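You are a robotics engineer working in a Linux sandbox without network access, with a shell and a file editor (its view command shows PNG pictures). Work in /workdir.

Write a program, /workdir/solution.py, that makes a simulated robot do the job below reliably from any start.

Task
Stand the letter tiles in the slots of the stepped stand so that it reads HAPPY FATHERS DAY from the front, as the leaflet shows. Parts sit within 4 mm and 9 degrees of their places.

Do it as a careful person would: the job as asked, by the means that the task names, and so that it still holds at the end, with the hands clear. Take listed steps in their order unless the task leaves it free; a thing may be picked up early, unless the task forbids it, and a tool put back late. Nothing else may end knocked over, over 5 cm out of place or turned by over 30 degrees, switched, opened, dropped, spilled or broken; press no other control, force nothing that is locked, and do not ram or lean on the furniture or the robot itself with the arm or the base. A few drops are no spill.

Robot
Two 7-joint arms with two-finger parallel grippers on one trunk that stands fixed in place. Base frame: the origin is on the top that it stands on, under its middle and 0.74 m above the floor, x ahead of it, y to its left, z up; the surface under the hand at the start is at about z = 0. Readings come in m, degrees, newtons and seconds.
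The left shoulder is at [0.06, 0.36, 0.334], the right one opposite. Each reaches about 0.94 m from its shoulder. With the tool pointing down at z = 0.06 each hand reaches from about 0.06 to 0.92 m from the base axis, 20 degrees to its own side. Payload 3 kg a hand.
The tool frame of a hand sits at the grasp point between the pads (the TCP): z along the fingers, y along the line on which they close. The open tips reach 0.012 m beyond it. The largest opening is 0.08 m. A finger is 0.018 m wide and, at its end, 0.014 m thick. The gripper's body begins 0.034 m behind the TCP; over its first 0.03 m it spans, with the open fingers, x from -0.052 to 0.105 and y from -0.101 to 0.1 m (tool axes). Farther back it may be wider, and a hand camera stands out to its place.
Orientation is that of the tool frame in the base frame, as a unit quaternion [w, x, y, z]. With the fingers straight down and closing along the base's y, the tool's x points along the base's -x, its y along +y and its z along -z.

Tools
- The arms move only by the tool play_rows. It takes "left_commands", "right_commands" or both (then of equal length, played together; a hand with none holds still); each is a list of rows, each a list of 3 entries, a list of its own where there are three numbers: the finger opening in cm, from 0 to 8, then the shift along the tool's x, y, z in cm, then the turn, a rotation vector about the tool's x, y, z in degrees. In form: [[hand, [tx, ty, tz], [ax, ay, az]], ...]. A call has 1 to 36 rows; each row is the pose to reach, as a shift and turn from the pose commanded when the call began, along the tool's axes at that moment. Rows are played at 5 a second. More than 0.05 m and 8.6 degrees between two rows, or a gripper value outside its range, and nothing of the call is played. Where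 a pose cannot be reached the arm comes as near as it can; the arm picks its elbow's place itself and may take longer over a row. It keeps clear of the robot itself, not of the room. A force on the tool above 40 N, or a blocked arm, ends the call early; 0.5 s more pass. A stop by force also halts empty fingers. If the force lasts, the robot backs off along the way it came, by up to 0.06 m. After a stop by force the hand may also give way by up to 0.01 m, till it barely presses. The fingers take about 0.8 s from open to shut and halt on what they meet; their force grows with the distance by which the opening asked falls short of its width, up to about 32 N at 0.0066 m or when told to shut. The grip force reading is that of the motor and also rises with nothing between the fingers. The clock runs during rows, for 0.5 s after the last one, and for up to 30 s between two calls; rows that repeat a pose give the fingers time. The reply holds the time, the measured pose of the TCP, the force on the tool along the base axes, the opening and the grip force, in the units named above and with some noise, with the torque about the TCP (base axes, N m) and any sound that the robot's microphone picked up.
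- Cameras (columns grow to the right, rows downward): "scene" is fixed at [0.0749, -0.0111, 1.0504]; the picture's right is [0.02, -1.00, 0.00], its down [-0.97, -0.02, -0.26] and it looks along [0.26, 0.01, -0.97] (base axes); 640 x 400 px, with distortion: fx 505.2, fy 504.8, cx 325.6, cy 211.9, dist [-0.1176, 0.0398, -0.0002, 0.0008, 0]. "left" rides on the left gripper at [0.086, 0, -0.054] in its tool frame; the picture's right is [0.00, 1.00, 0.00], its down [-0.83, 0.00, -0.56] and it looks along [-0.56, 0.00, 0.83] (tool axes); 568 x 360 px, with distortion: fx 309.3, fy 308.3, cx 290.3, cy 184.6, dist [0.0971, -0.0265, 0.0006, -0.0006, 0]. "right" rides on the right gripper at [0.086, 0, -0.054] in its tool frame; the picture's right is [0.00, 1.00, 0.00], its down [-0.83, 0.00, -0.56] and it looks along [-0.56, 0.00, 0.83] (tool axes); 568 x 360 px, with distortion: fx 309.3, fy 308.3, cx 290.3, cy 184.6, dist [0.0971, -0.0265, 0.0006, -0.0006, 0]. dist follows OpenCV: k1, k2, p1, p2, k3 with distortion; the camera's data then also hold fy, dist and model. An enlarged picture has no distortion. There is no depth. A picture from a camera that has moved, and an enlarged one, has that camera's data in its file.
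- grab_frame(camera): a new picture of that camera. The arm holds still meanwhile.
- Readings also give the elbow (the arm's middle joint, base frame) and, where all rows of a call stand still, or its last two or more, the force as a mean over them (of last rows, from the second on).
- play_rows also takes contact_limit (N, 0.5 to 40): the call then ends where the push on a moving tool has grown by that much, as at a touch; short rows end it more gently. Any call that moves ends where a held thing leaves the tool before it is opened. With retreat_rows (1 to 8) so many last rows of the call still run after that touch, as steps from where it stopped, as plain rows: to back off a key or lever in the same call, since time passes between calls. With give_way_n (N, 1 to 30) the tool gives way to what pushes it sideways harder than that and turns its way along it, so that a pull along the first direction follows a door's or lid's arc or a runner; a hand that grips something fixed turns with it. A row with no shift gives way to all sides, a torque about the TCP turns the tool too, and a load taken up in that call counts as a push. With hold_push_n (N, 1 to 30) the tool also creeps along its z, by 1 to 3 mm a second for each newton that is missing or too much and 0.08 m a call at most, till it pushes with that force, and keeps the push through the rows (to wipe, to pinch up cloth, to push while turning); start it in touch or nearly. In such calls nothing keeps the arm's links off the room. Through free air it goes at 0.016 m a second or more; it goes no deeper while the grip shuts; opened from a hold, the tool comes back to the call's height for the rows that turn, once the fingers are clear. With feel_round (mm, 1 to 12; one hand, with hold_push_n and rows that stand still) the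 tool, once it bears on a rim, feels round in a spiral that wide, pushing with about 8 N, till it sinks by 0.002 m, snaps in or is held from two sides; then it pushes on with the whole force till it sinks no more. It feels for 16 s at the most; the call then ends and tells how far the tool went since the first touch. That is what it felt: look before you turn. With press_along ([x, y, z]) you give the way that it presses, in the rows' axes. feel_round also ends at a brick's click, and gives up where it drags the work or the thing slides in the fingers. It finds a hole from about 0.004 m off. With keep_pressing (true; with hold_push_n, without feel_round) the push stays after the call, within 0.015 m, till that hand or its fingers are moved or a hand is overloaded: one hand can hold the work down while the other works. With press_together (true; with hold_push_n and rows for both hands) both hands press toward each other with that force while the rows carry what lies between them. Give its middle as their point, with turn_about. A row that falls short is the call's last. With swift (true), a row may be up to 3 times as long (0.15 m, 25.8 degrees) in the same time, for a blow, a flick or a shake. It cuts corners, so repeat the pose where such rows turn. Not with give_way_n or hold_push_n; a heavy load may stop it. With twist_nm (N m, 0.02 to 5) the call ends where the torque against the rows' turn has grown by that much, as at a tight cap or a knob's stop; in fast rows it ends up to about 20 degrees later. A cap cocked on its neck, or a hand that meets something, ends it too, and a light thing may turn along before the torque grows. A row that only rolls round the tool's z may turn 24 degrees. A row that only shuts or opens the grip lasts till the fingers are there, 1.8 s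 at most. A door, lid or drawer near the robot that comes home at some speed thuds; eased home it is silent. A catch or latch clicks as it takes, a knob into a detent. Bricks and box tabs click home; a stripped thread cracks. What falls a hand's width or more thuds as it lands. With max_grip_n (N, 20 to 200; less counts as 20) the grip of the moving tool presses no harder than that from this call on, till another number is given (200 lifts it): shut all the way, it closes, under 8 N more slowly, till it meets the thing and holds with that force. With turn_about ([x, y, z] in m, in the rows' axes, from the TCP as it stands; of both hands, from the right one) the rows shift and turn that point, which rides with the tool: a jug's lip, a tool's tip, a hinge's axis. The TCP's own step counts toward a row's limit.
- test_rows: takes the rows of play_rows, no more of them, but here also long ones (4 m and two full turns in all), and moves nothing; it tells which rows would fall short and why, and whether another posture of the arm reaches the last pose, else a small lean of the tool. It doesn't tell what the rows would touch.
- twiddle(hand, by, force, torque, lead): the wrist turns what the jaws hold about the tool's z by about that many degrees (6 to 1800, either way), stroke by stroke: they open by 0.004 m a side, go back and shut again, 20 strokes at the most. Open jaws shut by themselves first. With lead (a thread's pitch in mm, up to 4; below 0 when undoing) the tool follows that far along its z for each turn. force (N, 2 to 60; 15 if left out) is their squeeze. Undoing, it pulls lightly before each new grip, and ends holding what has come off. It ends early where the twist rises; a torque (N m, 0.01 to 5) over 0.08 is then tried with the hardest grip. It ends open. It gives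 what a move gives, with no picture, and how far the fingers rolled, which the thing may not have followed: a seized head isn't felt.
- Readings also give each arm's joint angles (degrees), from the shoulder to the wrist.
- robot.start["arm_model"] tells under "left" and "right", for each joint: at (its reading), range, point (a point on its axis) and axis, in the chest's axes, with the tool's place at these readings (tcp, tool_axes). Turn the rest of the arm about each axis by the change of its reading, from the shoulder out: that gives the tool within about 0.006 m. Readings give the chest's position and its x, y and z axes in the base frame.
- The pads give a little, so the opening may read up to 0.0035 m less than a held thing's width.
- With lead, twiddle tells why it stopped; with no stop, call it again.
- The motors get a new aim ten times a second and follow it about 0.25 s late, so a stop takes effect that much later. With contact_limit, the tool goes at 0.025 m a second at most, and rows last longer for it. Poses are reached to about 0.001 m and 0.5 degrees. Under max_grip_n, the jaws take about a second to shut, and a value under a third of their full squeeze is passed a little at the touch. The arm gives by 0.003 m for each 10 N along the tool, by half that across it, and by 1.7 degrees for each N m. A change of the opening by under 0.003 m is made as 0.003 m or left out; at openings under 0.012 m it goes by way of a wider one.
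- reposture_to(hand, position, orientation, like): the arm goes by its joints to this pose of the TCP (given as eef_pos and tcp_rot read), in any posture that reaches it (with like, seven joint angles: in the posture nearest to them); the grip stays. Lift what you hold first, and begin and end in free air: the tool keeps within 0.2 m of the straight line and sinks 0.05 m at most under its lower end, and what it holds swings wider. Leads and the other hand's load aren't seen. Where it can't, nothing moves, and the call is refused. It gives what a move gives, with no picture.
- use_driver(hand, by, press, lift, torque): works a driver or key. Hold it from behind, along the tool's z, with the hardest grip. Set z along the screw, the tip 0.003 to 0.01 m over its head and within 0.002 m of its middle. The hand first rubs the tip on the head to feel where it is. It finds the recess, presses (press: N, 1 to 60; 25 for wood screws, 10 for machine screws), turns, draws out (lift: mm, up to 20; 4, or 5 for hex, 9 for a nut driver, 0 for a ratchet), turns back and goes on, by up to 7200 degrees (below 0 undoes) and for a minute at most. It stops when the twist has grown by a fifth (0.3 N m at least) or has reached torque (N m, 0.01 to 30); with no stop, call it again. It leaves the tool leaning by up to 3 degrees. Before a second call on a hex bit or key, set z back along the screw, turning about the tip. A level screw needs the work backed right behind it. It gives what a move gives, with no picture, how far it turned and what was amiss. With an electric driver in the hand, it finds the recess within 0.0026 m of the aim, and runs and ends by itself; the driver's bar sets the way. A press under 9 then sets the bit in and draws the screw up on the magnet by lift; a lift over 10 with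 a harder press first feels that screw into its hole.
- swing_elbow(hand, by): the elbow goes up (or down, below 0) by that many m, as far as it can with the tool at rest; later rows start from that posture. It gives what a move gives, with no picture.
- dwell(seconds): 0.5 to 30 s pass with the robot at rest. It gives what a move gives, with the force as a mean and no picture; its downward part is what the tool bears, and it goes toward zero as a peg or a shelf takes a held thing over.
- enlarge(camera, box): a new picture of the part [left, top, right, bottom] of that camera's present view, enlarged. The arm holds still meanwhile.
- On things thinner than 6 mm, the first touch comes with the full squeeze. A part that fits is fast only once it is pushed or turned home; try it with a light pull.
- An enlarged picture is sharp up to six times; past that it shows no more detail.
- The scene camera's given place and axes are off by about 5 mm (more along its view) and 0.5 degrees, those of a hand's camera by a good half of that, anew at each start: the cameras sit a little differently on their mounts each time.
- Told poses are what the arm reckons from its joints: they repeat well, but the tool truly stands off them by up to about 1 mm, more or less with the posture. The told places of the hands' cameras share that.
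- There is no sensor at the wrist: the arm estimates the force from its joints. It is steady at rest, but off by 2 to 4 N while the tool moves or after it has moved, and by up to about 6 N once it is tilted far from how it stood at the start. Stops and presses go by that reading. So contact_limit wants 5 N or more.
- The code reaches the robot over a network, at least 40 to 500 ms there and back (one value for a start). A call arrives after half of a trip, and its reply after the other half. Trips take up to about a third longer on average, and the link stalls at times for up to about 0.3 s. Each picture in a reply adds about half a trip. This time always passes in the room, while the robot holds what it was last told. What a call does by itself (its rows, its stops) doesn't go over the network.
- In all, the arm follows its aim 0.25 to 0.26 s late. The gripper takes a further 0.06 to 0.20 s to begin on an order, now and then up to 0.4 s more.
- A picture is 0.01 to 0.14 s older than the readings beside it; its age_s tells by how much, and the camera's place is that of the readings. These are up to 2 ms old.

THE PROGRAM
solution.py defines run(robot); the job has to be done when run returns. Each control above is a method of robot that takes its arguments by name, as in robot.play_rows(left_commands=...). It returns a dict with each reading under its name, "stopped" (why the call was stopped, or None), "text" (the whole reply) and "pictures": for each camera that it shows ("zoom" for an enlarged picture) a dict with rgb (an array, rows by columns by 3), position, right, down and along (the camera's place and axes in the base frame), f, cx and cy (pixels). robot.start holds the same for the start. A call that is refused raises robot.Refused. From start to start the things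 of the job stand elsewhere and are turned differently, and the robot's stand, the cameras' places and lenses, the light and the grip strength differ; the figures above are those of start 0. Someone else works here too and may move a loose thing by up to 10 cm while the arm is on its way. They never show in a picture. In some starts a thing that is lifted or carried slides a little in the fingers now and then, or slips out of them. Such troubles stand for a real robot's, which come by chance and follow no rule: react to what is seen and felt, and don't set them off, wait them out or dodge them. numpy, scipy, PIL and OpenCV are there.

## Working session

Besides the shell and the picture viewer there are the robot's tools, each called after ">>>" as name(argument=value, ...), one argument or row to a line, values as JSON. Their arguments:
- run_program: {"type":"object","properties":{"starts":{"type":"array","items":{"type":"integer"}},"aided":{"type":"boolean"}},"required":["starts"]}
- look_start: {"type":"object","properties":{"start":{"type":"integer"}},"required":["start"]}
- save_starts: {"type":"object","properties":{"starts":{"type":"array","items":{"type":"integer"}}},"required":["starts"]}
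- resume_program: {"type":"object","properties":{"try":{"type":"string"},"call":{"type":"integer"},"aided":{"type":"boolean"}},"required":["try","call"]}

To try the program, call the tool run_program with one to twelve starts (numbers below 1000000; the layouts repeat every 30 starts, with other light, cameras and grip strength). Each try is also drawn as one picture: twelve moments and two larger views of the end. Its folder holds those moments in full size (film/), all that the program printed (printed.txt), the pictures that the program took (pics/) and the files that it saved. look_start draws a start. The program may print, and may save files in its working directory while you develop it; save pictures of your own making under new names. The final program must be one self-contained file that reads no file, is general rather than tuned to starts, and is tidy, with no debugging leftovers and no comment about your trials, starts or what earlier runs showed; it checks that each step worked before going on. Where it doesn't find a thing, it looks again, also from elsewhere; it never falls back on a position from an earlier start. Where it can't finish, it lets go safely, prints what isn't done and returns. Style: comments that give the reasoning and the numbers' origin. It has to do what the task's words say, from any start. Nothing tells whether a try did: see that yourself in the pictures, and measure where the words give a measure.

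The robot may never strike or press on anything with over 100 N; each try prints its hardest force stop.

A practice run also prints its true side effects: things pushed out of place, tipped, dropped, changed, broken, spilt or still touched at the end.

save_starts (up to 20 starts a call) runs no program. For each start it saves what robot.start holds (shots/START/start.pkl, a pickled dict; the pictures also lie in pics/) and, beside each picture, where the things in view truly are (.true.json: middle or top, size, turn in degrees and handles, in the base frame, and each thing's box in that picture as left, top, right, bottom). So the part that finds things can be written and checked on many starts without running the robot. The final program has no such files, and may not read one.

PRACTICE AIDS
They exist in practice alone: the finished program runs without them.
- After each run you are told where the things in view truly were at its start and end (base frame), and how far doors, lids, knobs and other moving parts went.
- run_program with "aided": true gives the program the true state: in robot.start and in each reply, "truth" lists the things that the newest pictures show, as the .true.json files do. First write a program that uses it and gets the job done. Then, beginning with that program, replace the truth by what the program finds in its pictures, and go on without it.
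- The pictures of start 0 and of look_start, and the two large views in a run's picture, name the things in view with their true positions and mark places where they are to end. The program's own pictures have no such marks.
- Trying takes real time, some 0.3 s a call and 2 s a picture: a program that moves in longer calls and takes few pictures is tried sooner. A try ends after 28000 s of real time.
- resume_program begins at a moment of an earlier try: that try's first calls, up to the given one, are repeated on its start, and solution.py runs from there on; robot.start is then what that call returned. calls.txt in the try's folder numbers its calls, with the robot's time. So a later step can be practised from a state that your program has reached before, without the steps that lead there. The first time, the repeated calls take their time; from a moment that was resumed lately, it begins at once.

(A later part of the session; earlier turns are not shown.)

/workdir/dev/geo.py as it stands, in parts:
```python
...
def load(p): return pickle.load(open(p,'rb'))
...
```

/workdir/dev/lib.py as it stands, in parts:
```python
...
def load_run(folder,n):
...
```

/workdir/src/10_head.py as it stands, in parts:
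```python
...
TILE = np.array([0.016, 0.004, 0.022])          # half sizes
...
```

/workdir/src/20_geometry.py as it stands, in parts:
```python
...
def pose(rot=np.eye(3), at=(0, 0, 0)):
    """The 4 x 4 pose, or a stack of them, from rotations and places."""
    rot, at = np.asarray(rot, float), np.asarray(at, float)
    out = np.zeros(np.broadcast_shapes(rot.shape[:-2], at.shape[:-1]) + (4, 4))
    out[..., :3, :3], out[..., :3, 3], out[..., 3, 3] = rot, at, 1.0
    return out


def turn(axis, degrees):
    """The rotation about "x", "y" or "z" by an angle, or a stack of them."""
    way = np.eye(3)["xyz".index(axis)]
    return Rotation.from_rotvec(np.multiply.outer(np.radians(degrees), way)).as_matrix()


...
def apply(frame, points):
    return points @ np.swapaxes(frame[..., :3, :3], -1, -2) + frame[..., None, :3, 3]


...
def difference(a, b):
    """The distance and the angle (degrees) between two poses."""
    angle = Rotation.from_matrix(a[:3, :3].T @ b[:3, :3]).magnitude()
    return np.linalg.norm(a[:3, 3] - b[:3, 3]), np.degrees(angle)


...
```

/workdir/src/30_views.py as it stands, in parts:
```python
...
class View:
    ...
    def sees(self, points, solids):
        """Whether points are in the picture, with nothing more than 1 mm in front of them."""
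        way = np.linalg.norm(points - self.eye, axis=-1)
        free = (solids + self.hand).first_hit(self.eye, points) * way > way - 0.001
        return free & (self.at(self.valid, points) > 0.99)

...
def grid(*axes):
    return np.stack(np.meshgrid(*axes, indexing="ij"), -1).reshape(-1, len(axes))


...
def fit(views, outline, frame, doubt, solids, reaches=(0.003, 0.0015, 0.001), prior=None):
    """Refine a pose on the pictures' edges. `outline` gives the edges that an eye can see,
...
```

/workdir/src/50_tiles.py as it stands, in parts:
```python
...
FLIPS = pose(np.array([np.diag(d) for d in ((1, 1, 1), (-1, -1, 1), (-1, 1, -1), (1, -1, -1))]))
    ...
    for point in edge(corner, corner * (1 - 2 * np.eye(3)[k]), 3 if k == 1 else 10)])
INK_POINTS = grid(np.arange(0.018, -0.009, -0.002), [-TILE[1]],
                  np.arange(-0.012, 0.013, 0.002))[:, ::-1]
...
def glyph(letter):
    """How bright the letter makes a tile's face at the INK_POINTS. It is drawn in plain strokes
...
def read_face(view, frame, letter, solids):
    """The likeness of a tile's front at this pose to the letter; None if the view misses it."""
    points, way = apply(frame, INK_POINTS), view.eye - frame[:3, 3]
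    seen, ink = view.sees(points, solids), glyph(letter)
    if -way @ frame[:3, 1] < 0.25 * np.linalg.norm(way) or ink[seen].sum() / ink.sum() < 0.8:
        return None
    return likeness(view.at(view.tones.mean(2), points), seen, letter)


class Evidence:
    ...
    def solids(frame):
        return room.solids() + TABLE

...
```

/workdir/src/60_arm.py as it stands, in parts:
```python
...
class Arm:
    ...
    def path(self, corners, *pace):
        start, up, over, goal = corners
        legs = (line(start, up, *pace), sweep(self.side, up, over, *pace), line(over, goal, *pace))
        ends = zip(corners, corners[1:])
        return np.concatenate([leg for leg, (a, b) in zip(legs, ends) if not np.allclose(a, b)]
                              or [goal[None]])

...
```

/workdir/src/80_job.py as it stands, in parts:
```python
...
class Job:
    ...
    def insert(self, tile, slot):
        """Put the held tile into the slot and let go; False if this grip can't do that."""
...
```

```bash
cd /workdir && cat src/80_job.py
```

```text
# -------------------------------------------------------------------------------------- the job

# Every other slot of a row comes first, while the fingers have room on both sides of it.
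ORDER = sorted(SLOTS, key=lambda slot: (slot[0], slot[1] % 2, slot[1]))
# One view tells little about a tile's distance, so what is known beforehand has to fix that.
# A tile in or on a slot is where the slot is, and only its height and its lean are in doubt.
IN_SLOT = doubts((0.0005, 0.0005, 0.003), (2, 2, 1.5))


def rest_doubt(frame):
    """A tile that rests squarely keeps its height; one that leans on something may not."""
    return level_doubt(0.003, 5) if abs(frame[2, :3]).max() > 0.9999 else free_doubt(0.001, 3)


def grip_doubt(tool, across, degrees):
    """Between the pads a tile may slide down, and it may be off across that or turned."""
    level = np.cross(tool[:3, 1], UP) / np.linalg.norm(tool[:2, 1])
    return doubts((across, 0.0005, 0.003), (0.3, degrees, 0.3),
                  np.c_[level, tool[:3, 1], np.cross(level, tool[:3, 1])])


class Job:
    def __init__(self, robot):
        self.robot, self.room = robot, Room()
        self.arms = [Arm(robot, side) for side in SIDES]
        self.arm = self.arms[1]

    # ---- looking

    def use(self, arm):
        """One arm works at a time, from a good posture, while the other is parked."""
        for other in self.arms:
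            if other is not arm and not other.parked:
                other.park(self.room.obstacles())
        self.arm = arm
        if arm.parked or abs(arm.joints[2]) > 25:       # joint 3 reads 0 with the elbow up
            arm.get_ready(self.room.obstacles())

    def look(self, target, distance, yaw=0.0, slant=25.0, either=True):
        """A view of the target, along about that yaw and that many degrees off straight down.
        The other arm takes it if this one can't."""
        options = grid(np.arange(-180, 180, 15), np.arange(5, 60, 8), (1, 1.2, 1.5))
        yaws, slants = yaw + options[:, 0], options[:, 1]
        rots = pointing_down(yaws, CAMERA_SLANT - slants)
        eyes = target - rots @ turn("y", -CAMERA_SLANT)[:, 2] * distance * options[:, 2:]
        tools, obstacles = pose(rots, eyes - rots @ CAMERA_AT), self.room.obstacles()
        costs = abs(options[:, 0]) / 45 + abs(slants - slant) / 20 + 3 * (options[:, 2] - 1)
        costs += 2 * np.isfinite(self.room.woodwork().first_hit(target + 0.002 * UP, eyes))
        for arm in sorted(self.arms, key=lambda arm: arm is not self.arm)[:1 + either]:
            total = costs + strain(arm.side, tools, obstacles)
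            total[arm.shape().gap(tools, obstacles + ROBOT) < 0.02] = np.inf
            for _ in range(8):
                best = total.argmin()
                if total[best] == np.inf:
                    break
                self.use(arm)
                if arm.go(tools[best], obstacles):
                    return arm.photo()
                total[np.linalg.norm(eyes - eyes[best], axis=1) < 0.05] = np.inf
        raise Mishap("no arm can look at that place")

    def others(self):
        """What may hide a part of the stand, or be taken for one."""
        loose = [tile.frame for tile in self.room.tiles if tile.resting and not tile.slot]
        return (self.room.leaflet + self.room.racks + Boxes(loose, [TILE] * len(loose))
                + self.arm.load.moved(self.arm.tool))

    def locate_stand(self):
        """Find the stand anew from high above, wherever it is; gives that view."""
        filled = self.room.filled()
        for shift in ((0, 0, 0), (0.08, 0.06, 0), (0.08, -0.06, 0), (-0.06, 0, 0)):
            view = self.look(MIDDLE + shift, 0.56, slant=13, either=False)
            stand, share, _ = fit_stand(view, find_stand(view, filled, self.others()),
                                        level_doubt(0.004, 2), self.others(), filled)
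            if share > 0.55:
                self.room.move_stand(stand)
                return view
        raise Mishap("the stand isn't to be seen")

    def track_stand(self, view, search=True):
        """Take the stand as this close view shows it, errors of the arm's posture and all, so
        that they cancel against those of a tile in the same view. False if it isn't there, nor,
        with a search, within a centimetre or so."""
        room, doubt = self.room, doubts((0.001, 0.001, 0.0005), (0.1, 0.1, 0.35))
        stand, share, _ = fit_stand(view, levelled(room.stand), doubt, self.others(), room.filled())
        if share < 0.65 and search:
            guess = find_stand(view, room.filled(), self.others(), room.stand)
            stand, share, _ = fit_stand(view, guess, doubt, self.others(), room.filled())
        if share >= 0.65:
            room.move_stand(stand)
        return share >= 0.65

    def calibrate(self, top):
        """The camera sits some millimetres off its told place. Its true place is the one that
        makes the stand come out the same from all sides. False if the views don't agree."""
        stand, views, traces = self.room.stand, [top], []
        inward = -np.sign(shoulder(self.arm.side)[1])
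        # Views that all aimed at one point would leave the camera's roll open.
        for along, yaw, slant in ((0.1, -45, 20), (-0.1, -45, 20), (-0.08, 45, 35), (0.08, 135, 15)):
            target = apply(stand, np.array([[along, 0, STEP_TOP[1]]]))[0]
            views.append(self.look(target, 0.29, inward * yaw, slant, False))
        for view in views:
            traces += fit_stand(view, find_stand(view, (), self.others(), stand),
                                free_doubt(0.005, 0.5), self.others(), ())[2]
        stand, change, share = adjust(views, traces, stand, level_doubt(0.01, 2),
                                      free_doubt(0.004, 0.4))
        if share > 0.8:
            top.camera.mount = top.camera.mount @ change
            self.room.move_stand(stand)
        return share > 0.8

    def map_table(self, top):
        room = self.room
        for shift in (0, 0.15, -0.15):
            racks = find_racks(top, room.stand)
            ahead = self.look(MIDDLE + (0.18, shift, 0.08), 0.45, slant=29, either=False)
            leaflet = find_leaflet([top, ahead], room.woodwork() + racks)
            if leaflet is not None and len(racks.frames) == 2:
                break
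            top = self.locate_stand()
        else:
            raise Mishap("the racks and the leaflet aren't to be seen")
        room.racks, room.leaflet = racks, leaflet
        # Other things stand beside the racks and behind the leaflet: the hands keep high there.
        room.unseen = Boxes.spanning((-0.1, 0.9, racks.corners()[:, 1].max() + 0.12, 0.9, 0, 0.28),
                                     (leaflet.corners()[:, 0].max(), 0.9, -0.9, 0.9, 0, 0.6))
        # Beyond the racks the table may end.
        room.spots = bare_spots(top, room.solids(), np.sort(racks.frames[:, 1, 3]) + (-0.04, 0.04))

    def survey(self):
        """Calibrate both cameras, and find everything. Each looks at the rack across from it."""
        room, views = self.room, []
        for arm in self.arms[::-1]:
            self.use(arm)
            for _ in range(3):
                top = self.locate_stand()
                if not len(room.racks.frames):
                    self.map_table(top)
                if self.calibrate(top):
                    break
            else:
                raise Mishap("the views of the stand don't agree")
            inward = -np.sign(shoulder(arm.side)[1])
            rack = max(room.racks.frames[:, :3, 3], key=lambda place: inward * place[1])
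            views += [self.look(rack + 0.02 * UP, 0.3, inward * yaw, slant, False)
                      for yaw, slant in ((45, 30), (110, 20))]
        cells = grid(np.arange(-0.1, 0.1, 0.004), np.arange(-0.085, 0.085, 0.004), (0.025, 0.038))
        cells = apply(room.racks.frames, cells).reshape(-1, 3)
        letters = "".join(WORDS)
        for letter in sorted(set(letters), reverse=True):
            found = search_tiles(views, letter, letters.count(letter), room, cells, in_rack=True)
            for number in range(letters.count(letter)):
                # Until its letter is read, a tile is taken to stand upright and face the robot.
                tile = Tile(letter, pose(turn("z", -90), MIDDLE))
                tile.resting = number < len(found)
                if tile.resting:
                    tile.put(found[number][0])
                    tile.orient(views, room.solids())
                room.tiles.append(tile)

    def find(self, tile):
        """Look for a tile that isn't where it was: round there first, then all over the table."""
        room, last = self.room, tile.frame[:3, 3] * [1, 1, 0]
        tile.searches += 1
        self.locate_stand()     # what has moved the tile may have moved that too
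        places = grid((0.22, 0.42), (-0.3, 0, 0.3), [0])
        for place in [last, *sorted(places, key=lambda place: np.linalg.norm(place - last))]:
            views = [self.look(place, 0.34, yaw, 15) for yaw in (-60, 60)]
            cells = place + grid(*[np.arange(-0.2, 0.2, 0.006)] * 2, np.arange(0.005, 0.12, 0.006))
            liking = 0.3 + np.exp(-((cells - last)[:, :2] ** 2).sum(1) / 0.12 ** 2)
            for frame, _ in search_tiles(views, tile.letter, 2, room, cells, liking, 0.3):
                top = frame[:3, 3] + UP * (abs(frame[2, :3]) @ TILE)
                views = [self.look(top, 0.18, yaw, 28) for yaw in (-100, 0, 100)]
                cells = frame[:3, 3] + grid(*[np.arange(-0.03, 0.03, 0.004)] * 3)
                for frame, _ in search_tiles(views, tile.letter, 1, room, cells):
                    tile.put(frame)
                    tile.read, tile.searches = False, 0
                    tile.orient(views, room.solids())
                    tile.resting = tile.handled = True
                    return
        raise Mishap(f"the {tile.letter} isn't to be seen")

    def see(self, tile, view, doubt, lifts=(0,)):
        """Refine a tile's pose in a view; False if it isn't there. It may be higher or lower.
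        A view that shows next to nothing of its place changes nothing."""
        with self.room.without(tile):
            distance = np.linalg.norm(view.eye - tile.frame[:3, 3])
            evidence = Evidence(view, tile.letter, self.room, distance)
            if evidence.cover(tile.frame[None])[1] < 0.00015:
                return True
            seeds = raised(tile.frame, np.repeat(lifts, 6 // len(lifts)))
            frame, grade = match_tile([evidence], seeds, doubt, self.room, tile.frame)
            if grade > 0.5:
                tile.frame = frame
                tile.orient([view], self.room.solids())
        return grade > 0.5

    def claim(self, tile):
        """Count a tile as home if it sits in a slot for its letter, and the letter has been seen
        to be the right way round. A jammed tile or one on the rim is 5 mm or more too high."""
        slot = self.room.slot_at(tile)
        if slot and not tile.read:
            view = self.look(tile.frame[:3, 3] + 0.01 * UP, 0.18, yaw_of(self.room.stand[:3, 1]), 30)
            self.track_stand(view)
            tile.resting = self.see(tile, view, IN_SLOT)
            slot = tile.resting and self.room.slot_at(tile)
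        if slot:
            tile.slot, tile.frame = slot, self.room.stand @ seat(slot)

    def inspect(self):
        """Look over the stand from the front, a half at a time. A tile that isn't home any more
        loses its claim; True if none did."""
        room, before = self.room, len(self.room.filled())
        for half in (-1, 1):
            for _ in range(2):
                target = apply(room.stand, np.array([[half * 0.06, 0, STEP_TOP[2] + 0.04]]))[0]
                view = self.look(target, 0.22, yaw_of(room.stand[:3, 1]), 35)
                if self.track_stand(view):
                    break
                self.locate_stand()
            for tile in room.tiles:
                if tile.slot and (mouth(tile.slot)[0] > 0) == (half > 0):
                    tile.resting = self.see(tile, view, IN_SLOT)
                    tile.slot = room.slot_at(tile) if tile.resting else None
        return len(room.filled()) == before

    # ---- handling

    def choose(self, slot):
        """The planner of a tile for the slot, and its next move as the robot has agreed to make
        it. The move is None if no grip reaches the tile."""
        tiles = [tile for tile in self.room.tiles
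                 if tile.letter == letter_of(slot) and tile.resting and not tile.slot]
        # A tile that is on its way goes on. Of two that can go straight to the slot the more
        # awkward is taken, as later slots are harder to get at.
        planners = [Planner(self.room, tile, slot)
                    for tile in [tile for tile in tiles if tile.handled] or tiles]
        direct = {p: min([move[0] for move in p.moves(False)], default=np.inf) for p in planners}
        planners.sort(key=lambda p: (direct[p] > 3.3, -min(direct[p], 3.3)))
        for by_table, planner in itertools.product((False, True), planners):
            tile, refused = planner.tile, []
            if tile.handled and not by_table:
                continue
            for cost, side, grip, place, into_slot in planner.moves(by_table):
                if len(refused) == 30 or cost > 3.6 and not by_table:
                    break
                ends = tile.frame @ GRIPS[grip], raised(place, 0.009) @ GRIPS[grip]
                if any(side == other and far < 0.004 and angle < 5 for other, tool in refused
                       for far, angle in (difference(tool, end) for end in ends)):
                    continue
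                problem = self.rehearse(self.arms[side], ends, GRIP_WIDTHS[grip], planner)
                if problem is None:
                    tile.tire(grip, side)
                    return planner, (grip, place, into_slot)
                if into_slot and problem is ends[1]:
                    tile.tire(grip, side)
                refused.append((side, problem))
        return planners[0] if planners else None, None

    def rehearse(self, arm, ends, width, planner):
        """None if the robot agrees to go to both poses in turn; else the one it won't go to."""
        self.use(arm)
        start, before, shape = arm.aim, [], PALM + fingers(width, width + PLAY)
        for end in ends:
            corners = arm.route(start, end, planner.obstacles, shape, before)
            if corners is None:
                return end
            start, before = end, arm.path(corners, 0.15, 45)
        return None

    def pick(self, planner, grip):
        arm, tile, width = self.arm, planner.tile, GRIP_WIDTHS[grip]
        arm.opening = width + PLAY
        if not arm.go(raised(tile.frame @ GRIPS[grip], 0.06), self.room.obstacles()):
            raise Mishap(f"the hand can't get over the {tile.letter}")
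        before = tile.frame
        if not self.see(tile, arm.photo(), rest_doubt(before)):
            tile.resting = False
            raise Mishap(f"the {tile.letter} isn't where it was")
        tool = tile.frame @ GRIPS[grip]
        costs = hand_costs(tool[None], np.array([width]), planner.obstacles, -0.0005)
        if difference(before, tile.frame)[1] > 90 or np.isinf(costs).all():
            raise Mishap(f"the {tile.letter} needs another grip")
        tile.resting, tile.handled = False, True
        if not arm.feel(raised(tool, 0.055), tool):
            raise Mishap(f"the hand met something on its way to the {tile.letter}")
        arm.set_fingers(0)
        arm.grip = width
        if not arm.holds():
            arm.grip = None
            raise Mishap(f"the fingers closed to {1000 * arm.width:.0f} mm on the {tile.letter}")
        # The fingers push the tile to their middle and square to their pads.
        held = squared(inverse(arm.tool) @ tile.frame, np.eye(3)[1])
        arm.load = Boxes(pose(held[:3, :3], held[:3, 3] * [1, 0, 1]), TILE)
        return arm.feel(raised(arm.aim, 0.012), limit=15)

    def measure(self, tile, view, in_the_open=True):
        """Find how the tile sits in the fingers now. Where others may hide its foot, only a slide
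        can be told. If nothing near the expected pose fits, it may have been twisted; if nothing
        fits at all, the fingers still tell that it is there, and it is left to the touch."""
        arm = self.arm
        likely = (0.0012, 1.5) if in_the_open else (0.00015, 0.15)
        for doubt in (grip_doubt(arm.tool, *likely), grip_doubt(arm.tool, 0.004, 12)):
            tile.frame = arm.tool @ arm.load.frames[0]
            if self.see(tile, view, doubt, (0, -0.004, -0.008)):
                arm.load = Boxes(inverse(arm.tool) @ tile.frame, TILE)
                return

    def insert(self, tile, slot):
        """Put the held tile into the slot and let go; False if this grip can't do that."""
        arm, room, side = self.arm, self.room, self.arms.index(self.arm)

        def over(height):
            return arm.putting(room.stand @ seat(slot), height)

        def height():
            return (arm.tool @ arm.load.frames[0] - room.stand @ seat(slot))[2, 3]

        def let_go_height():
            costs, heights = slot_costs(room.stand @ seat(slot), inverse(arm.load.frames),
                                        np.array([arm.grip]), room.obstacles(), -0.001)
            return heights[0, side] if costs[0, side] < np.inf else None

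        near = SLOT_DEPTH + 0.004
        for _ in range(4):
            # First from the height of travel, where it does no harm if the stand has moved.
            if not arm.go(arm.lifted(over(0.035), arm.shape()), room.obstacles()):
                return False
            view = arm.photo()
            self.measure(tile, view)
            if not self.track_stand(view):
                self.locate_stand()
                continue
            let_go = let_go_height()
            if let_go is None:
                return False
            if not arm.feel(arm.lifted(over(0.035), arm.shape()), over(near)):
                continue
            # A closer view corrects the aim, unless the higher steps hide too much from it.
            view = arm.photo()
            if self.track_stand(view, search=False):
                self.measure(tile, view, in_the_open=False)
            # Heights are known to about 1 mm. A tile that grazes the chamfer often goes in at the
            # second go. Feeling round needs room under the fingers, as it presses hard on wood.
            deep = let_go < SLOT_DEPTH / 2
            if not arm.feel(over(near), over(let_go - 0.001), limit=6):
                arm.feel(over(let_go - 0.001), limit=6)
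            if deep and height() > SLOT_DEPTH / 2:
                arm.feel_round()
            if height() < max(let_go + 0.0015, SLOT_DEPTH / 2):
                view = self.release(tile, room.stand @ seat(slot))
                self.track_stand(view, search=False)
                tile.frame = room.stand @ seat(slot)
                self.confirm(tile, view, IN_SLOT, (0, 0.005))
                return True
            arm.play(line(arm.aim, raised(arm.aim, near), 0.005))
        return False

    def set_down(self, tile, places):
        """Stand or lay the held tile on the first of these places that the arm can get to."""
        arm, obstacles = self.arm, self.room.obstacles()
        for _ in range(2):
            for place in places:
                if (arm.route(arm.aim, arm.putting(place), obstacles, arm.shape())
                        and arm.go(arm.putting(place, 0.03), obstacles)):
                    self.measure(tile, arm.photo())
                    arm.feel(arm.putting(place, 0.02), arm.putting(place, -0.0005), limit=6)
                    self.confirm(tile, self.release(tile, place), rest_doubt(place))
                    return
            arm.get_ready(obstacles)
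        raise Mishap(f"there is no place to set the {tile.letter} down")

    def release(self, tile, place):
        """Let go and back off, slowly at first; gives a view from there."""
        arm = self.arm
        width, arm.grip, arm.load = arm.grip, None, Boxes()
        tile.frame, tile.resting = place, True
        arm.set_fingers(width + PLAY)
        arm.play(np.r_[line(arm.aim, raised(arm.aim, 0.02), 0.01), [raised(arm.aim, 0.06)]])
        return arm.photo()

    def confirm(self, tile, view, doubt, lifts=(0,)):
        tile.resting = self.see(tile, view, doubt, lifts)
        if not tile.resting:
            raise Mishap(f"the {tile.letter} didn't stay where it was put")

    def withdraw(self, tile):
        """After a mishap: open the hand and rise. A tile that is still held is first lowered
        till it touches something."""
        arm = self.arm
        with contextlib.suppress(Mishap):
            if arm.grip:
                arm.feel(raised(arm.aim, -arm.shape().moved(arm.aim).corners()[:, 2].min()), limit=6)
        if len(arm.load.frames):
            tile.frame = arm.tool @ arm.load.frames[0]
        arm.grip, arm.load = None, Boxes()
        if arm.opening == 0:
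            arm.set_fingers(min(0.08, arm.width + PLAY))
        arm.play(line(arm.aim, arm.lifted(arm.aim, arm.shape()), 0.02))

    def move(self, slot, planner, grip, place, into_slot):
        """Take the tile into the slot or, as planned or failing that, to the table."""
        arm, tile, origin = self.arm, planner.tile, planner.tile.frame
        if not self.pick(planner, grip):
            raise Mishap(f"the {tile.letter} is caught")
        try:
            if into_slot and self.insert(tile, slot):
                return
        except Mishap:
            if not arm.grip:
                raise
        places = (Planner(self.room, tile, slot) if into_slot else planner).table_places(
            self.arms.index(arm), inverse(arm.load.frames[0]), arm.grip)
        self.set_down(tile, [place] * (not into_slot) + [*places[:20], origin])

    def shove(self, planner):
        """Drag a tile that no grip reaches to a roomier place; False if that can't be done."""
        tile = planner.tile
        for side, first, last in planner.shoves()[:30]:
            if self.rehearse(self.arms[side], (first, last), 0, planner) is None:
                break
        else:
            return False
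        arm = self.arm
        arm.opening = 0
        if not arm.go(raised(first, 0.03), self.room.obstacles()):
            return False
        tile.resting = False
        if arm.feel(raised(first, -0.005), limit=5):
            raise Mishap(f"the fingertips didn't touch the {tile.letter}")
        # A millimetre further the fingertips press with some 3 N.
        arm.feel(last @ inverse(first) @ raised(arm.aim, -0.001), limit=12)
        tile.frame = last @ inverse(first) @ tile.frame
        arm.play(line(arm.aim, arm.lifted(arm.aim, arm.shape()), 0.02))
        return True

    def advance(self, slot):
        """Take one step toward filling the slot; False if there is none."""
        # A lost tile is an unknown obstacle, so it comes first whatever its letter.
        tile = next((t for t in self.room.tiles if not t.resting and t.searches < 2), None)
        if tile:
            self.find(tile)
        else:
            planner, move = self.choose(slot)
            if planner is None:
                return False
            tile = planner.tile
            try:
                if move is None:
                    return tile.handled and self.shove(planner)
                self.move(slot, planner, *move)
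            except (Mishap, self.robot.Refused):
                self.withdraw(tile)
                raise
        self.claim(tile)
        return True

    def fill(self):
        """Go through the empty slots. Each drop or regrasp takes two or three more steps."""
        for slot in ORDER:
            for _ in range(12):
                try:
                    if slot in self.room.filled() or not self.advance(slot):
                        break
                except (Mishap, self.robot.Refused) as trouble:
                    print(f"{WORDS[slot[0]]}, letter {slot[1] + 1}: {trouble}")

    def work(self):
        self.survey()
        for _ in range(4):
            self.fill()
            if self.inspect() and len(self.room.filled()) == len(SLOTS):
                return

    def stand_back(self):
        for arm in sorted(self.arms, key=lambda arm: arm is not self.arm):
            if not arm.parked:
                arm.park(self.room.obstacles())


def run(robot):
    job = Job(robot)
    for step in (job.work, job.stand_back):
        try:
            step()
        except (Mishap, robot.Refused) as trouble:
            print("Stopped:", trouble)
    missing = [f"{letter_of(slot)} of {WORDS[slot[0]]}" for slot in SLOTS
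               if slot not in job.room.filled()]
    print("Not in place: " + ", ".join(missing) if missing else "The stand reads " + " ".join(WORDS))
```

```bash
cd /workdir && cat dev/debug.py dev/build.sh dev/lib.py dev/t_read.py dev/x_drop.py dev/brief.sh; ls runs* -d; ls
```

```text
# ======================= development logging only (never in the final file) =======================
import time as _time, traceback as _tb, pickle as _pk
np.set_printoptions(precision=1, suppress=True, linewidth=200)
_LOG = open('log.txt', 'w'); _S = dict(n=0, clock=0, cpu=_time.process_time())
def _log(*a): print('%6.0f' % _S['clock'], *a, file=_LOG, flush=True)
def _d(a, b):
    s = step_of(inverse(a) @ b); return '%s %s' % (s[:3] * 1000, np.degrees(s[3:]))
def _P(T): return '%s z%s y%s' % ((T[:3, 3] * 1000).round(), (T[:3, 2] * 10).round(), (T[:3, 1] * 10).round())
def _wrap(owner, name, after):
    f = getattr(owner, name) if owner else globals()[name]
    def g(*a, **k):
        r = f(*a, **k); after(r, *a, **k); return r
    setattr(owner, name, g) if owner else globals().__setitem__(name, g)
class _Robot:
    def __init__(s, r): s.r = r; s.start = r.start; s.Refused = r.Refused
    def __getattr__(s, name):
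        def call(**k):
            try: rep = getattr(s.r, name)(**k)
            except s.Refused as e: _log('  REFUSED', name, e); raise
            _S['clock'] = rep.get('clock', _S['clock']); _S['rep'] = rep
            if rep.get('stopped') or (rep.get('heard') and name == 'play_rows'): _log('  STOP', str(rep.get('stopped')).split('hand): ')[-1].replace('the force on the tool ', '')[:40], rep.get('heard'))
            if name == 'play_rows' and 'short' in rep['text'] : _log('  SHORT', rep['text'][max(0, rep['text'].find('short') - 80):][:260].replace('\n', ' '))
            if name == 'test_rows' and 'fall short' in rep['text']: _log('  test:', rep['text'][:170].replace('\n', ' '))
            return rep
        return call
def _photo(v, arm):
    _S['n'] += 1; v.n = _S['n']; rep = _S['rep']; _S['truth'] = rep.get('truth')
    _pk.dump(dict(pic=rep['pictures'][arm.side], tool=arm.tool, width=arm.width, load=arm.load.frames, truth=rep.get('truth'), side=arm.side, mount=arm.camera.mount, cast=arm.camera.cast, room=_state(_S['job'].room)), open('v%03d.pkl' % v.n, 'wb'))
def _state(room): return dict(stand=room.stand, racks=(room.racks.frames, room.racks.halves), leaflet=(room.leaflet.frames, room.leaflet.halves), spots=room.spots, unseen=(room.unseen.frames, room.unseen.halves), tiles=[{k: v for k, v in vars(t).items() if k != 'grip_costs'} for t in room.tiles])
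_wrap(Arm, 'photo', _photo)
def _play(r, arm, path, **k):
    if not r: _log('  play ended', _d(path[-1], arm.tool), _S['rep'][arm.side + '_contact_force'], _S['rep'][arm.side + '_joint angles'])
_wrap(Arm, 'play', _play)
_wrap(None, 'fit_stand', lambda r, v, g, *a: _log('  stand v%d %.2f' % (v.n, r[1]), _d(g, r[0])))
def _match(r, ev, seeds, doubt, room, prior=None):
    _S['last'] = r
    if prior is not None: _log('  tile v%d %.2f' % (ev[0].view.n, r[1]), _d(prior, r[0]))
    elif len(room.tiles) == 15: _log('  match', [e.view.n for e in ev], '%.2f' % r[1], _P(r[0]))
    _pk.dump(r[0], open('v%03d_fit.pkl' % ev[0].view.n, 'wb'))
_wrap(None, 'match_tile', _match)
_wrap(None, 'search_tiles', lambda r, v, c, *a, **k: _log('search', c, ['%.2f %s' % (g, (f[:3, 3] * 1000).round()) for f, g in r]))
_wrap(Job, 'calibrate', lambda r, j, top: _log('calibrate', r, _d(np.eye(4), top.camera.mount), _P(j.room.stand), 'yaw %.2f' % yaw_of(j.room.stand[:3, 0])))
def _choose(r, j, slot):
    if r[1] is None: _log('CHOOSE none', slot, r[0] and _P(r[0].tile.frame)); return
    t, arm, (g, place, into) = r[0].tile, j.arm, r[1]; G = GRIPS[g]
    _log('CHOOSE', slot, t.letter, _P(t.frame), 'read' if t.read else '', arm.side, 'xyz'[abs(G[:3, 1]).argmax()], 'lean %.0f' % np.degrees(np.arccos(-(t.frame @ G)[2, 2])), 'front' if (G[:3, :3] @ CAMERA_AT)[1] < -.02 else 'blind', 'g%d' % g, 'slot' if into else _P(place))
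_wrap(Job, 'choose', _choose)
_wrap(Job, 'inspect', lambda r, j: _log('INSPECT', r))
_wrap(Job, 'claim', lambda r, j, t: _log('  claim', t.letter, t.slot, t.read))
def _true(f):
    ts = [t for t in _S.get('truth') or [] if 'tile' in t['name']]
    if not ts: return ''
    t = min(ts, key=lambda t: np.linalg.norm(f[:3, 3] - t['centre']))
    return 'err %s tilt %.0f/%s' % (((f[:3, 3] - t['centre']) * 1000).round(), np.degrees(np.arccos(np.clip(f[2, 2], -1, 1))), t['tilt'])
_wrap(Job, 'find', lambda r, j, t: _log('FOUND', t.letter, _P(t.frame), t.read, _true(t.frame)))
_wrap(Job, 'shove', lambda r, j, p: _log('SHOVE', r, _P(p.tile.frame)))
_wrap(Arm, 'feel_round', lambda r, a: _log('  felt round'))
_rel = Job.release
def _release(j, tile, place): _log('  release', _d(place, j.arm.tool @ j.arm.load.frames[0])); return _rel(j, tile, place)
Job.release = _release
_init = Job.__init__
def _ji(s, robot): _init(s, robot); _S['job'] = s
Job.__init__ = _ji
_mi = Mishap.__init__
def _m(s, text): _mi(s, text); _log('MISHAP', text)
Mishap.__init__ = _m
_run = run
def run(robot):
    try: _run(_Robot(robot))
    except Exception: print(_tb.format_exc()[-900:])
    _pk.dump(_state(_S['job'].room), open('room.pkl', 'wb'))
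    print('clock %.0f cpu %.0f pics %d' % (_S['clock'], _time.process_time() - _S['cpu'], _S['n']))
#!/bin/sh
# build.sh [final]
cd /workdir; cat src/*.py > solution.py
[ "$1" = final ] || cat dev/debug.py $1 >> solution.py
python3 -c "import ast;ast.parse(open('solution.py').read())"; wc -l solution.py
import sys,glob,pickle,json,time,os
W='/workdir/'
for f in sorted(glob.glob(W+'src/*.py')):
    exec(compile(open(f).read(),f,'exec'))
np.set_printoptions(precision=3,suppress=True,linewidth=200)
if 'hand_boxes' not in globals():
    def hand_boxes(w):
        h=w/2; sp=[]
        for s in(-1,1): sp+=[(-.011,.011,s*(h-.001),s*(h+.016),-.006,.013),(-.012,.012,s*h,s*(h+.027),-.034,-.006)]
        return Boxes.spanning(*sp)
def tool_of(st,side):
    q=st[side+'_tcp_rot']; return pose(Rotation.from_quat([q[1],q[2],q[3],q[0]]).as_matrix(),st[side+'_eef_pos'])
def load_view(path,side,cam):
    d=pickle.load(open(path,'rb')); t=tool_of(d['st'],side)
    v=View(d['pic'],cam,hand_boxes(d['st'][side+'_grip_width']).moved(t)); v.tool=t; return v
def tpose(t): return pose(turn('z',t['yaw']),t['centre'])
STARTS=(12,20,24,36,53,67)
STD=[(.25,.218,'H'),(.25,.28,'Y'),(.25,.342,'A'),(.335,.218,'A'),(.335,.28,'H'),(.335,.342,'R'),(.42,.249,'D'),(.42,.311,'P'),(.25,-.208,'F'),(.25,-.27,'P'),(.25,-.332,'S'),(.335,-.239,'T'),(.335,-.301,'A'),(.42,-.239,'E'),(.42,-.301,'Y')]
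def lettered(tr):
    tiles=[t for t in tr if 'tile' in t['name']]; P=np.array([t['centre'][:2] for t in tiles]); Q=np.array([q[:2] for q in STD])
    P=P-P.mean(0)+Q.mean(0)
    return [(STD[np.linalg.norm(Q-p,axis=1).argmin()][2],tpose(t)) for p,t in zip(P,tiles)]
def draw(v,boxes,im=None,col=(0,255,255),k=1):
    if im is None: im=cv2.resize(v.rgb[...,::-1].astype(np.uint8),None,fx=k,fy=k,interpolation=cv2.INTER_CUBIC).copy()
    for f,h in zip(boxes.frames,boxes.halves):
        c=((v.project(apply(f,CORNERS*h))+.5)*k-.5).clip(-5e3,5e3)
        for i in range(8):
            for b in(1,2,4):
                if not i&b: cv2.line(im,tuple((c[i]*16).astype(int)),tuple((c[i|b]*16).astype(int)),col,1,cv2.LINE_AA,4)
    return im
def load_run(folder,n):
    d=pickle.load(open(f'{folder}/v{n:03d}.pkl','rb')); cam=Camera(); cam.mount=d['mount']; cam.cast=d['cast']
    v=View(d['pic'],cam,fingers(d['width']-.001,d['width']+.002).moved(d['tool'])); v.tool=d['tool']; v.n=n; v.d=d
    r=Room(); s=d['room']; r.stand=s['stand']; r.racks=Boxes(*s['racks']); r.leaflet=Boxes(*s['leaflet']); r.spots=s['spots']; r.unseen=Boxes(*s['unseen'])
    for t in s['tiles']:
        k=Tile(t['letter'],t['frame']); k.__dict__.update(t); r.tiles.append(k)
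    f=f'{folder}/v{n:03d}_fit.pkl'
    v.fit=pickle.load(open(f,'rb')) if os.path.exists(f) else None
    return v,r
def crop(v,frame,boxes=(),k=6,half=.032,cols=((0,255,255),(255,0,255),(0,255,0))):
    c=v.project(frame[:3,3][None])[0]; r=half*v.focal[0]/np.linalg.norm(v.eye-frame[:3,3]); k=k
    im=cv2.resize(v.rgb[...,::-1].astype(np.uint8),None,fx=k,fy=k,interpolation=cv2.INTER_CUBIC).copy()
    for b,col in zip(boxes,cols): draw(v,b,im,col,k)
    return cv2.getRectSubPix(im,(int(2*r*k),int(2*r*k)),(float(c[0]*k),float(c[1]*k)))
def sheet(ims,name,cols=3,size=480):
    ims=[cv2.resize(i,(size,size*i.shape[0]//i.shape[1]),interpolation=cv2.INTER_AREA) for i in ims]
    while len(ims)%cols: ims.append(0*ims[0])
    cv2.imwrite(name,np.vstack([np.hstack(ims[i:i+cols]) for i in range(0,len(ims),cols)]))
"""marks of the four flips for the logged fit: t_read.py RUN letter n..."""
import sys; sys.path.insert(0,'/workdir/dev')
from lib import *
F='runs/'+sys.argv[1]; c=sys.argv[2]; ims=[]
for n in map(int,sys.argv[3:]):
    v,r=load_run(F,n); t=min(r.tiles,key=lambda t:difference(t.frame,v.fit)[0]+(t.letter!=c)); t.resting=False
    tr=min([t for t in v.d['truth'] if 'tile' in t['name']],key=lambda t:np.linalg.norm(v.fit[:3,3]-t['centre']))
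    print(n,np.array([read_face(v,v.fit@f,c,r.solids()) for f in FLIPS],float),t.read,tr['yaw'],tr['tilt'])
    ims.append(crop(v,v.fit,[],k=3,half=.04))
sheet(ims,'/tmp/o.png',4,280)

# dev only: let go of some tiles on the way, to practise the recovery
_R = np.random.default_rng(int(_time.time() * 1000) % 100000)
_DROPS = {ORDER[k] for k in _R.choice(15, 4, replace=False)}
_ins0, _go0, _choose0 = Job.insert, Arm.go, Job.choose
def _ins(j, tile, slot):
    if slot in _DROPS: _DROPS.remove(slot); _S['drop'] = True; _S['shove'] = FORCE_SHOVE
    return _ins0(j, tile, slot)
def _go(arm, goal, obstacles):
    if _S.pop('drop', False):
        c = arm.route(arm.aim, goal, obstacles, arm.shape())
        path = sweep(arm.side, c[1], c[2], 0.02, 5); k = int(np.clip(_R.uniform(0, 1.2), 0, 1) * (len(path) - 1))
        arm.play(np.r_[line(c[0], c[1]), path[:k]]); _log('DROP', k, len(path), _P(arm.tool)); arm.opening = arm.grip + .012
        arm.play(np.r_[path[k:k + 2], path[min(k + 2, len(path) - 1)][None].repeat(2, 0)])
    return _go0(arm, goal, obstacles)
def _ch(j, slot):
    if _S.pop('shove', False):
        t = [t for t in j.room.tiles if t.handled and t.resting and not t.slot and abs(t.frame[2, 2]) < .9]
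        if t: _log('FORCED SHOVE'); return Planner(j.room, t[0], slot), None
    return _choose0(j, slot)
Job.insert, Arm.go, Job.choose = _ins, _go, _ch
FORCE_SHOVE = True
#!/bin/sh
# brief.sh run from to : decisions and troubles only
W=${W:-150} sh dev/show.sh $1 $2 $3 | grep -v -e ' stand v' -e 'changed by' -e 'sank and' -e 'play ended' -e 'felt round' -e 'claim . None' -e ' test' -e 'FORCED' -e 'left the tool' -e 'STOP None' | awk '/ tile v/{if($4<0.7) print; next} {print}' | sed 's/\.\([] ]\)/\1/g; s/-0\([] ]\)/0\1/g; s/\[ /[/g; s/ CHOOSE//; s/ lean / /'
runs
dev
pics
runs
shots
solution.py
src
src_v2
start0
tab.py
```

```bash
cd /workdir && ls runs | tail -20; du -sh runs; df -h . | tail -1; ls runs/018* | head; python3 - <<'E'
import pickle,glob
f=sorted(glob.glob('runs/018*37*/v*.pkl')+glob.glob('runs/018*/*37*/v*.pkl'))
f=[x for x in f if 'fit' not in x]
print(len(f),f[-1]); d=pickle.load(open(f[-1],'rb'))
for t in d['truth']: print(t)
E
```

```text
009_start0
010_start12
010_start20
010_start24
010_start36
010_start53
010_start67
011_start0
012_start0
013_start0
014_start0
014_start11
014_start5
015_start0
016_start0
017_start0
018_start31
018_start37
018_start42
018_start83
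2.5G	runs
/dev/vda        252G  4.0G   78G   5% /
runs/018_start31:
calls.txt
film
film.png
log.txt
pics
printed.txt
room.pkl
solution.py
v001.pkl
214 runs/018_start37/v214.pkl
{'name': 'letter stand', 'centre': [0.273, -0.03, 0.039], 'size': [0.294, 0.138, 0.078], 'yaw': -161.0, 'tilt': 0, 'foot_top_z': [0.0, 0.078]}
{'name': 'letter tile', 'centre': [0.271, -0.022, 0.061], 'size': [0.032, 0.008, 0.044], 'yaw': -160.0, 'tilt': 0, 'foot_top_z': [0.039, 0.083]}
{'name': 'letter tile', 'centre': [0.255, 0.022, 0.033], 'size': [0.032, 0.008, 0.044], 'yaw': -161.0, 'tilt': 0, 'foot_top_z': [0.011, 0.055]}
{'name': 'letter tile', 'centre': [0.286, -0.066, 0.089], 'size': [0.032, 0.008, 0.044], 'yaw': -161.0, 'tilt': 0, 'foot_top_z': [0.067, 0.111]}
{'name': 'letter tile', 'centre': [0.248, -0.079, 0.089], 'size': [0.032, 0.008, 0.044], 'yaw': -161.0, 'tilt': 0, 'foot_top_z': [0.067, 0.111]}
{'name': 'letter tile', 'centre': [0.211, -0.092, 0.089], 'size': [0.032, 0.008, 0.044], 'yaw': 19.0, 'tilt': 180, 'foot_top_z': [0.067, 0.111]}
{'name': 'letter tile', 'centre': [0.384, 0.018, 0.061], 'size': [0.032, 0.008, 0.044], 'yaw': -160.0, 'tilt': 0, 'foot_top_z': [0.039, 0.083]}
{'name': 'letter tile', 'centre': [0.347, 0.004, 0.061], 'size': [0.032, 0.008, 0.044], 'yaw': -161.0, 'tilt': 0, 'foot_top_z': [0.039, 0.083]}
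{'name': 'letter tile', 'centre': [0.309, -0.009, 0.061], 'size': [0.032, 0.008, 0.044], 'yaw': -161.0, 'tilt': 0, 'foot_top_z': [0.039, 0.083]}
{'name': 'letter tile', 'centre': [0.361, -0.039, 0.089], 'size': [0.032, 0.008, 0.044], 'yaw': -161.0, 'tilt': 0, 'foot_top_z': [0.067, 0.111]}
{'name': 'letter tile', 'centre': [0.233, -0.035, 0.061], 'size': [0.032, 0.008, 0.044], 'yaw': -161.0, 'tilt': 0, 'foot_top_z': [0.039, 0.083]}
{'name': 'letter tile', 'centre': [0.195, -0.048, 0.061], 'size': [0.032, 0.008, 0.044], 'yaw': -161.0, 'tilt': 0, 'foot_top_z': [0.039, 0.083]}
{'name': 'letter tile', 'centre': [0.158, -0.061, 0.061], 'size': [0.032, 0.008, 0.044], 'yaw': -161.0, 'tilt': 0, 'foot_top_z': [0.039, 0.083]}
{'name': 'letter tile', 'centre': [0.293, 0.034, 0.033], 'size': [0.032, 0.008, 0.044], 'yaw': -161.0, 'tilt': 0, 'foot_top_z': [0.011, 0.055]}
{'name': 'letter tile', 'centre': [0.324, -0.052, 0.089], 'size': [0.032, 0.008, 0.044], 'yaw': -161.0, 'tilt': 0, 'foot_top_z': [0.067, 0.111]}
{'name': 'letter tile', 'centre': [0.218, 0.008, 0.033], 'size': [0.032, 0.008, 0.044], 'yaw': -161.0, 'tilt': 0, 'foot_top_z': [0.011, 0.055]}
```

```bash
cd /workdir && python3 - <<'E'
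import re
p='src/50_tiles.py'; s=open(p).read()
s=s.replace("""INK_POINTS = grid(np.arange(0.018, -0.009, -0.002), [-TILE[1]],""","""INK_POINTS = grid(np.arange(0.018, -0.0131, -0.002), [-TILE[1]],""")
s=s.replace("ink[seen].sum() / ink.sum() < 0.8:","ink[seen].sum() / ink.sum() < 0.5:")
open(p,'w').write(s)
E
cat > dev/t_marks.py <<'E'
"""marks of the true and the wrong flips over all logged fits"""
import sys; sys.path.insert(0,'/workdir/dev')
from lib import *
out=[]
for F in sys.argv[1:]:
    for f in sorted(glob.glob(F+'/v*_fit.pkl')):
        n=int(f[-11:-8]); v,r=load_run(F,n)
        if len(r.tiles)<15 or not v.d['truth']: continue
        ts=[t for t in v.d['truth'] if 'tile' in t['name']]
        if not ts: continue
        tr=min(ts,key=lambda t:np.linalg.norm(v.fit[:3,3]-t['centre']))
        if np.linalg.norm(v.fit[:3,3]-tr['centre'])>.003 or not(tr['tilt']<8 or tr['tilt']>172): continue
        held=len(v.d['load'])
        t=min(r.tiles,key=lambda t:difference(t.frame,v.fit)[0]); 
        if difference(t.frame,v.fit)[0]>.02:
            c=[t for t in r.tiles if not t.resting]
            if len(c)!=1: continue
            t=c[0]
        t.resting=False
        T=pose(turn('z',tr['yaw'])@turn('x',180*(tr['tilt']>90)),tr['centre'])
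        fr=min(v.fit@FLIPS,key=lambda o:difference(o,T)[1])
        m=np.array([read_face(v,fr@fl,t.letter,r.solids()) for fl in FLIPS],float)
        ink=glyph(t.letter); sh=[ink[v.sees(apply(fr@fl,INK_POINTS),r.solids())].sum()/ink.sum() for fl in FLIPS]
        out.append((F[5:],n,t.letter,tr['tilt'],m,np.array(sh)))
pickle.dump(out,open('/tmp/marks.pkl','wb'))
M=np.array([o[4] for o in out]); S=np.array([o[5] for o in out]); print(len(M))
for k in range(4):
    ok=~np.isnan(M[:,k]); print(k,ok.sum(),np.percentile(M[ok,k],[0,1,5,25,50,75,95,99,100]))
for o in out:
    m=o[4]
    if m[0]<.6 or np.nanmax(np.r_[m[1:],-1])>.45 or o[3]>90: print(*o)
E
python3 dev/t_marks.py runs/016_start0 runs/017_start0 runs/018_start* 2>&1 | tail -70
```

```text
592
0 245 [0.449 0.554 0.654 0.812 0.882 0.903 0.938 0.951 0.963]
1 121 [-0.292 -0.289 -0.268  0.     0.     0.122  0.338  0.36   0.363]
2 245 [-0.476 -0.451 -0.378 -0.049  0.07   0.2    0.273  0.353  0.513]
3 115 [-0.464 -0.449 -0.412 -0.16   0.     0.     0.12   0.281  0.295]
017_start0 58 A 0 [0.551   nan 0.208   nan] [1.    1.    0.893 0.893]
017_start0 74 D 0 [0.553   nan 0.225   nan] [1.    1.    0.886 0.765]
017_start0 104 A 179 [   nan -0.141    nan -0.321] [1. 1. 1. 1.]
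017_start0 108 A 179 [nan -0. nan -0.] [1. 1. 1. 1.]
017_start0 109 A 180 [   nan -0.073    nan -0.   ] [1. 1. 1. 1.]
017_start0 110 A 180 [nan nan nan nan] [1. 1. 1. 1.]
017_start0 137 A 0 [0.557   nan 0.198   nan] [1.    1.    0.957 0.957]
018_start31 157 Y 180 [nan nan nan nan] [1. 1. 1. 1.]
018_start31 158 Y 180 [nan nan nan nan] [1. 1. 1. 1.]
018_start31 159 Y 180 [0.917   nan 0.308   nan] [1. 1. 1. 1.]
018_start31 160 Y 180 [0.911   nan 0.286   nan] [1. 1. 1. 1.]
018_start31 161 Y 180 [0.934   nan 0.222   nan] [1. 1. 1. 1.]
018_start31 162 Y 180 [0.905   nan 0.304   nan] [1. 1. 1. 1.]
018_start31 163 Y 180 [nan nan nan nan] [1. 1. 1. 1.]
018_start37 57 Y 180 [   nan  0.34     nan -0.115] [1. 1. 1. 1.]
018_start37 59 Y 179 [   nan  0.305    nan -0.104] [1. 1. 1. 1.]
018_start37 61 Y 180 [   nan -0.212    nan  0.113] [0.732 0.732 1.    1.   ]
018_start37 62 Y 180 [0.583   nan 0.513   nan] [0.732 0.732 1.    1.   ]
018_start37 155 H 180 [nan nan nan nan] [1. 1. 1. 1.]
018_start37 158 H 180 [nan nan nan nan] [0.813 0.822 0.467 0.468]
018_start37 159 H 179 [nan nan nan nan] [0.825 0.818 0.493 0.487]
018_start37 160 H 180 [nan nan nan nan] [0.93 0.93 1.   1.  ]
018_start37 161 H 180 [0.897   nan 0.381   nan] [0.846 0.895 1.    1.   ]
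018_start37 162 H 180 [nan nan nan nan] [0.93 0.93 1.   1.  ]
018_start37 163 H 178 [nan nan nan nan] [0.858 0.924 0.533 0.591]
018_start37 164 H 180 [nan nan nan nan] [1. 1. 1. 1.]
018_start37 177 A 0 [0.58    nan 0.136   nan] [1.    1.    0.957 0.957]
018_start37 200 H 180 [nan nan nan nan] [1. 1. 1. 1.]
018_start42 118 S 0 [0.449   nan 0.022   nan] [1.    1.    0.754 0.754]
018_start42 213 A 0 [0.569   nan 0.252   nan] [1.    1.    0.957 0.957]
018_start83 96 T 0 [0.904   nan 0.464   nan] [1.    1.    0.555 0.555]
```

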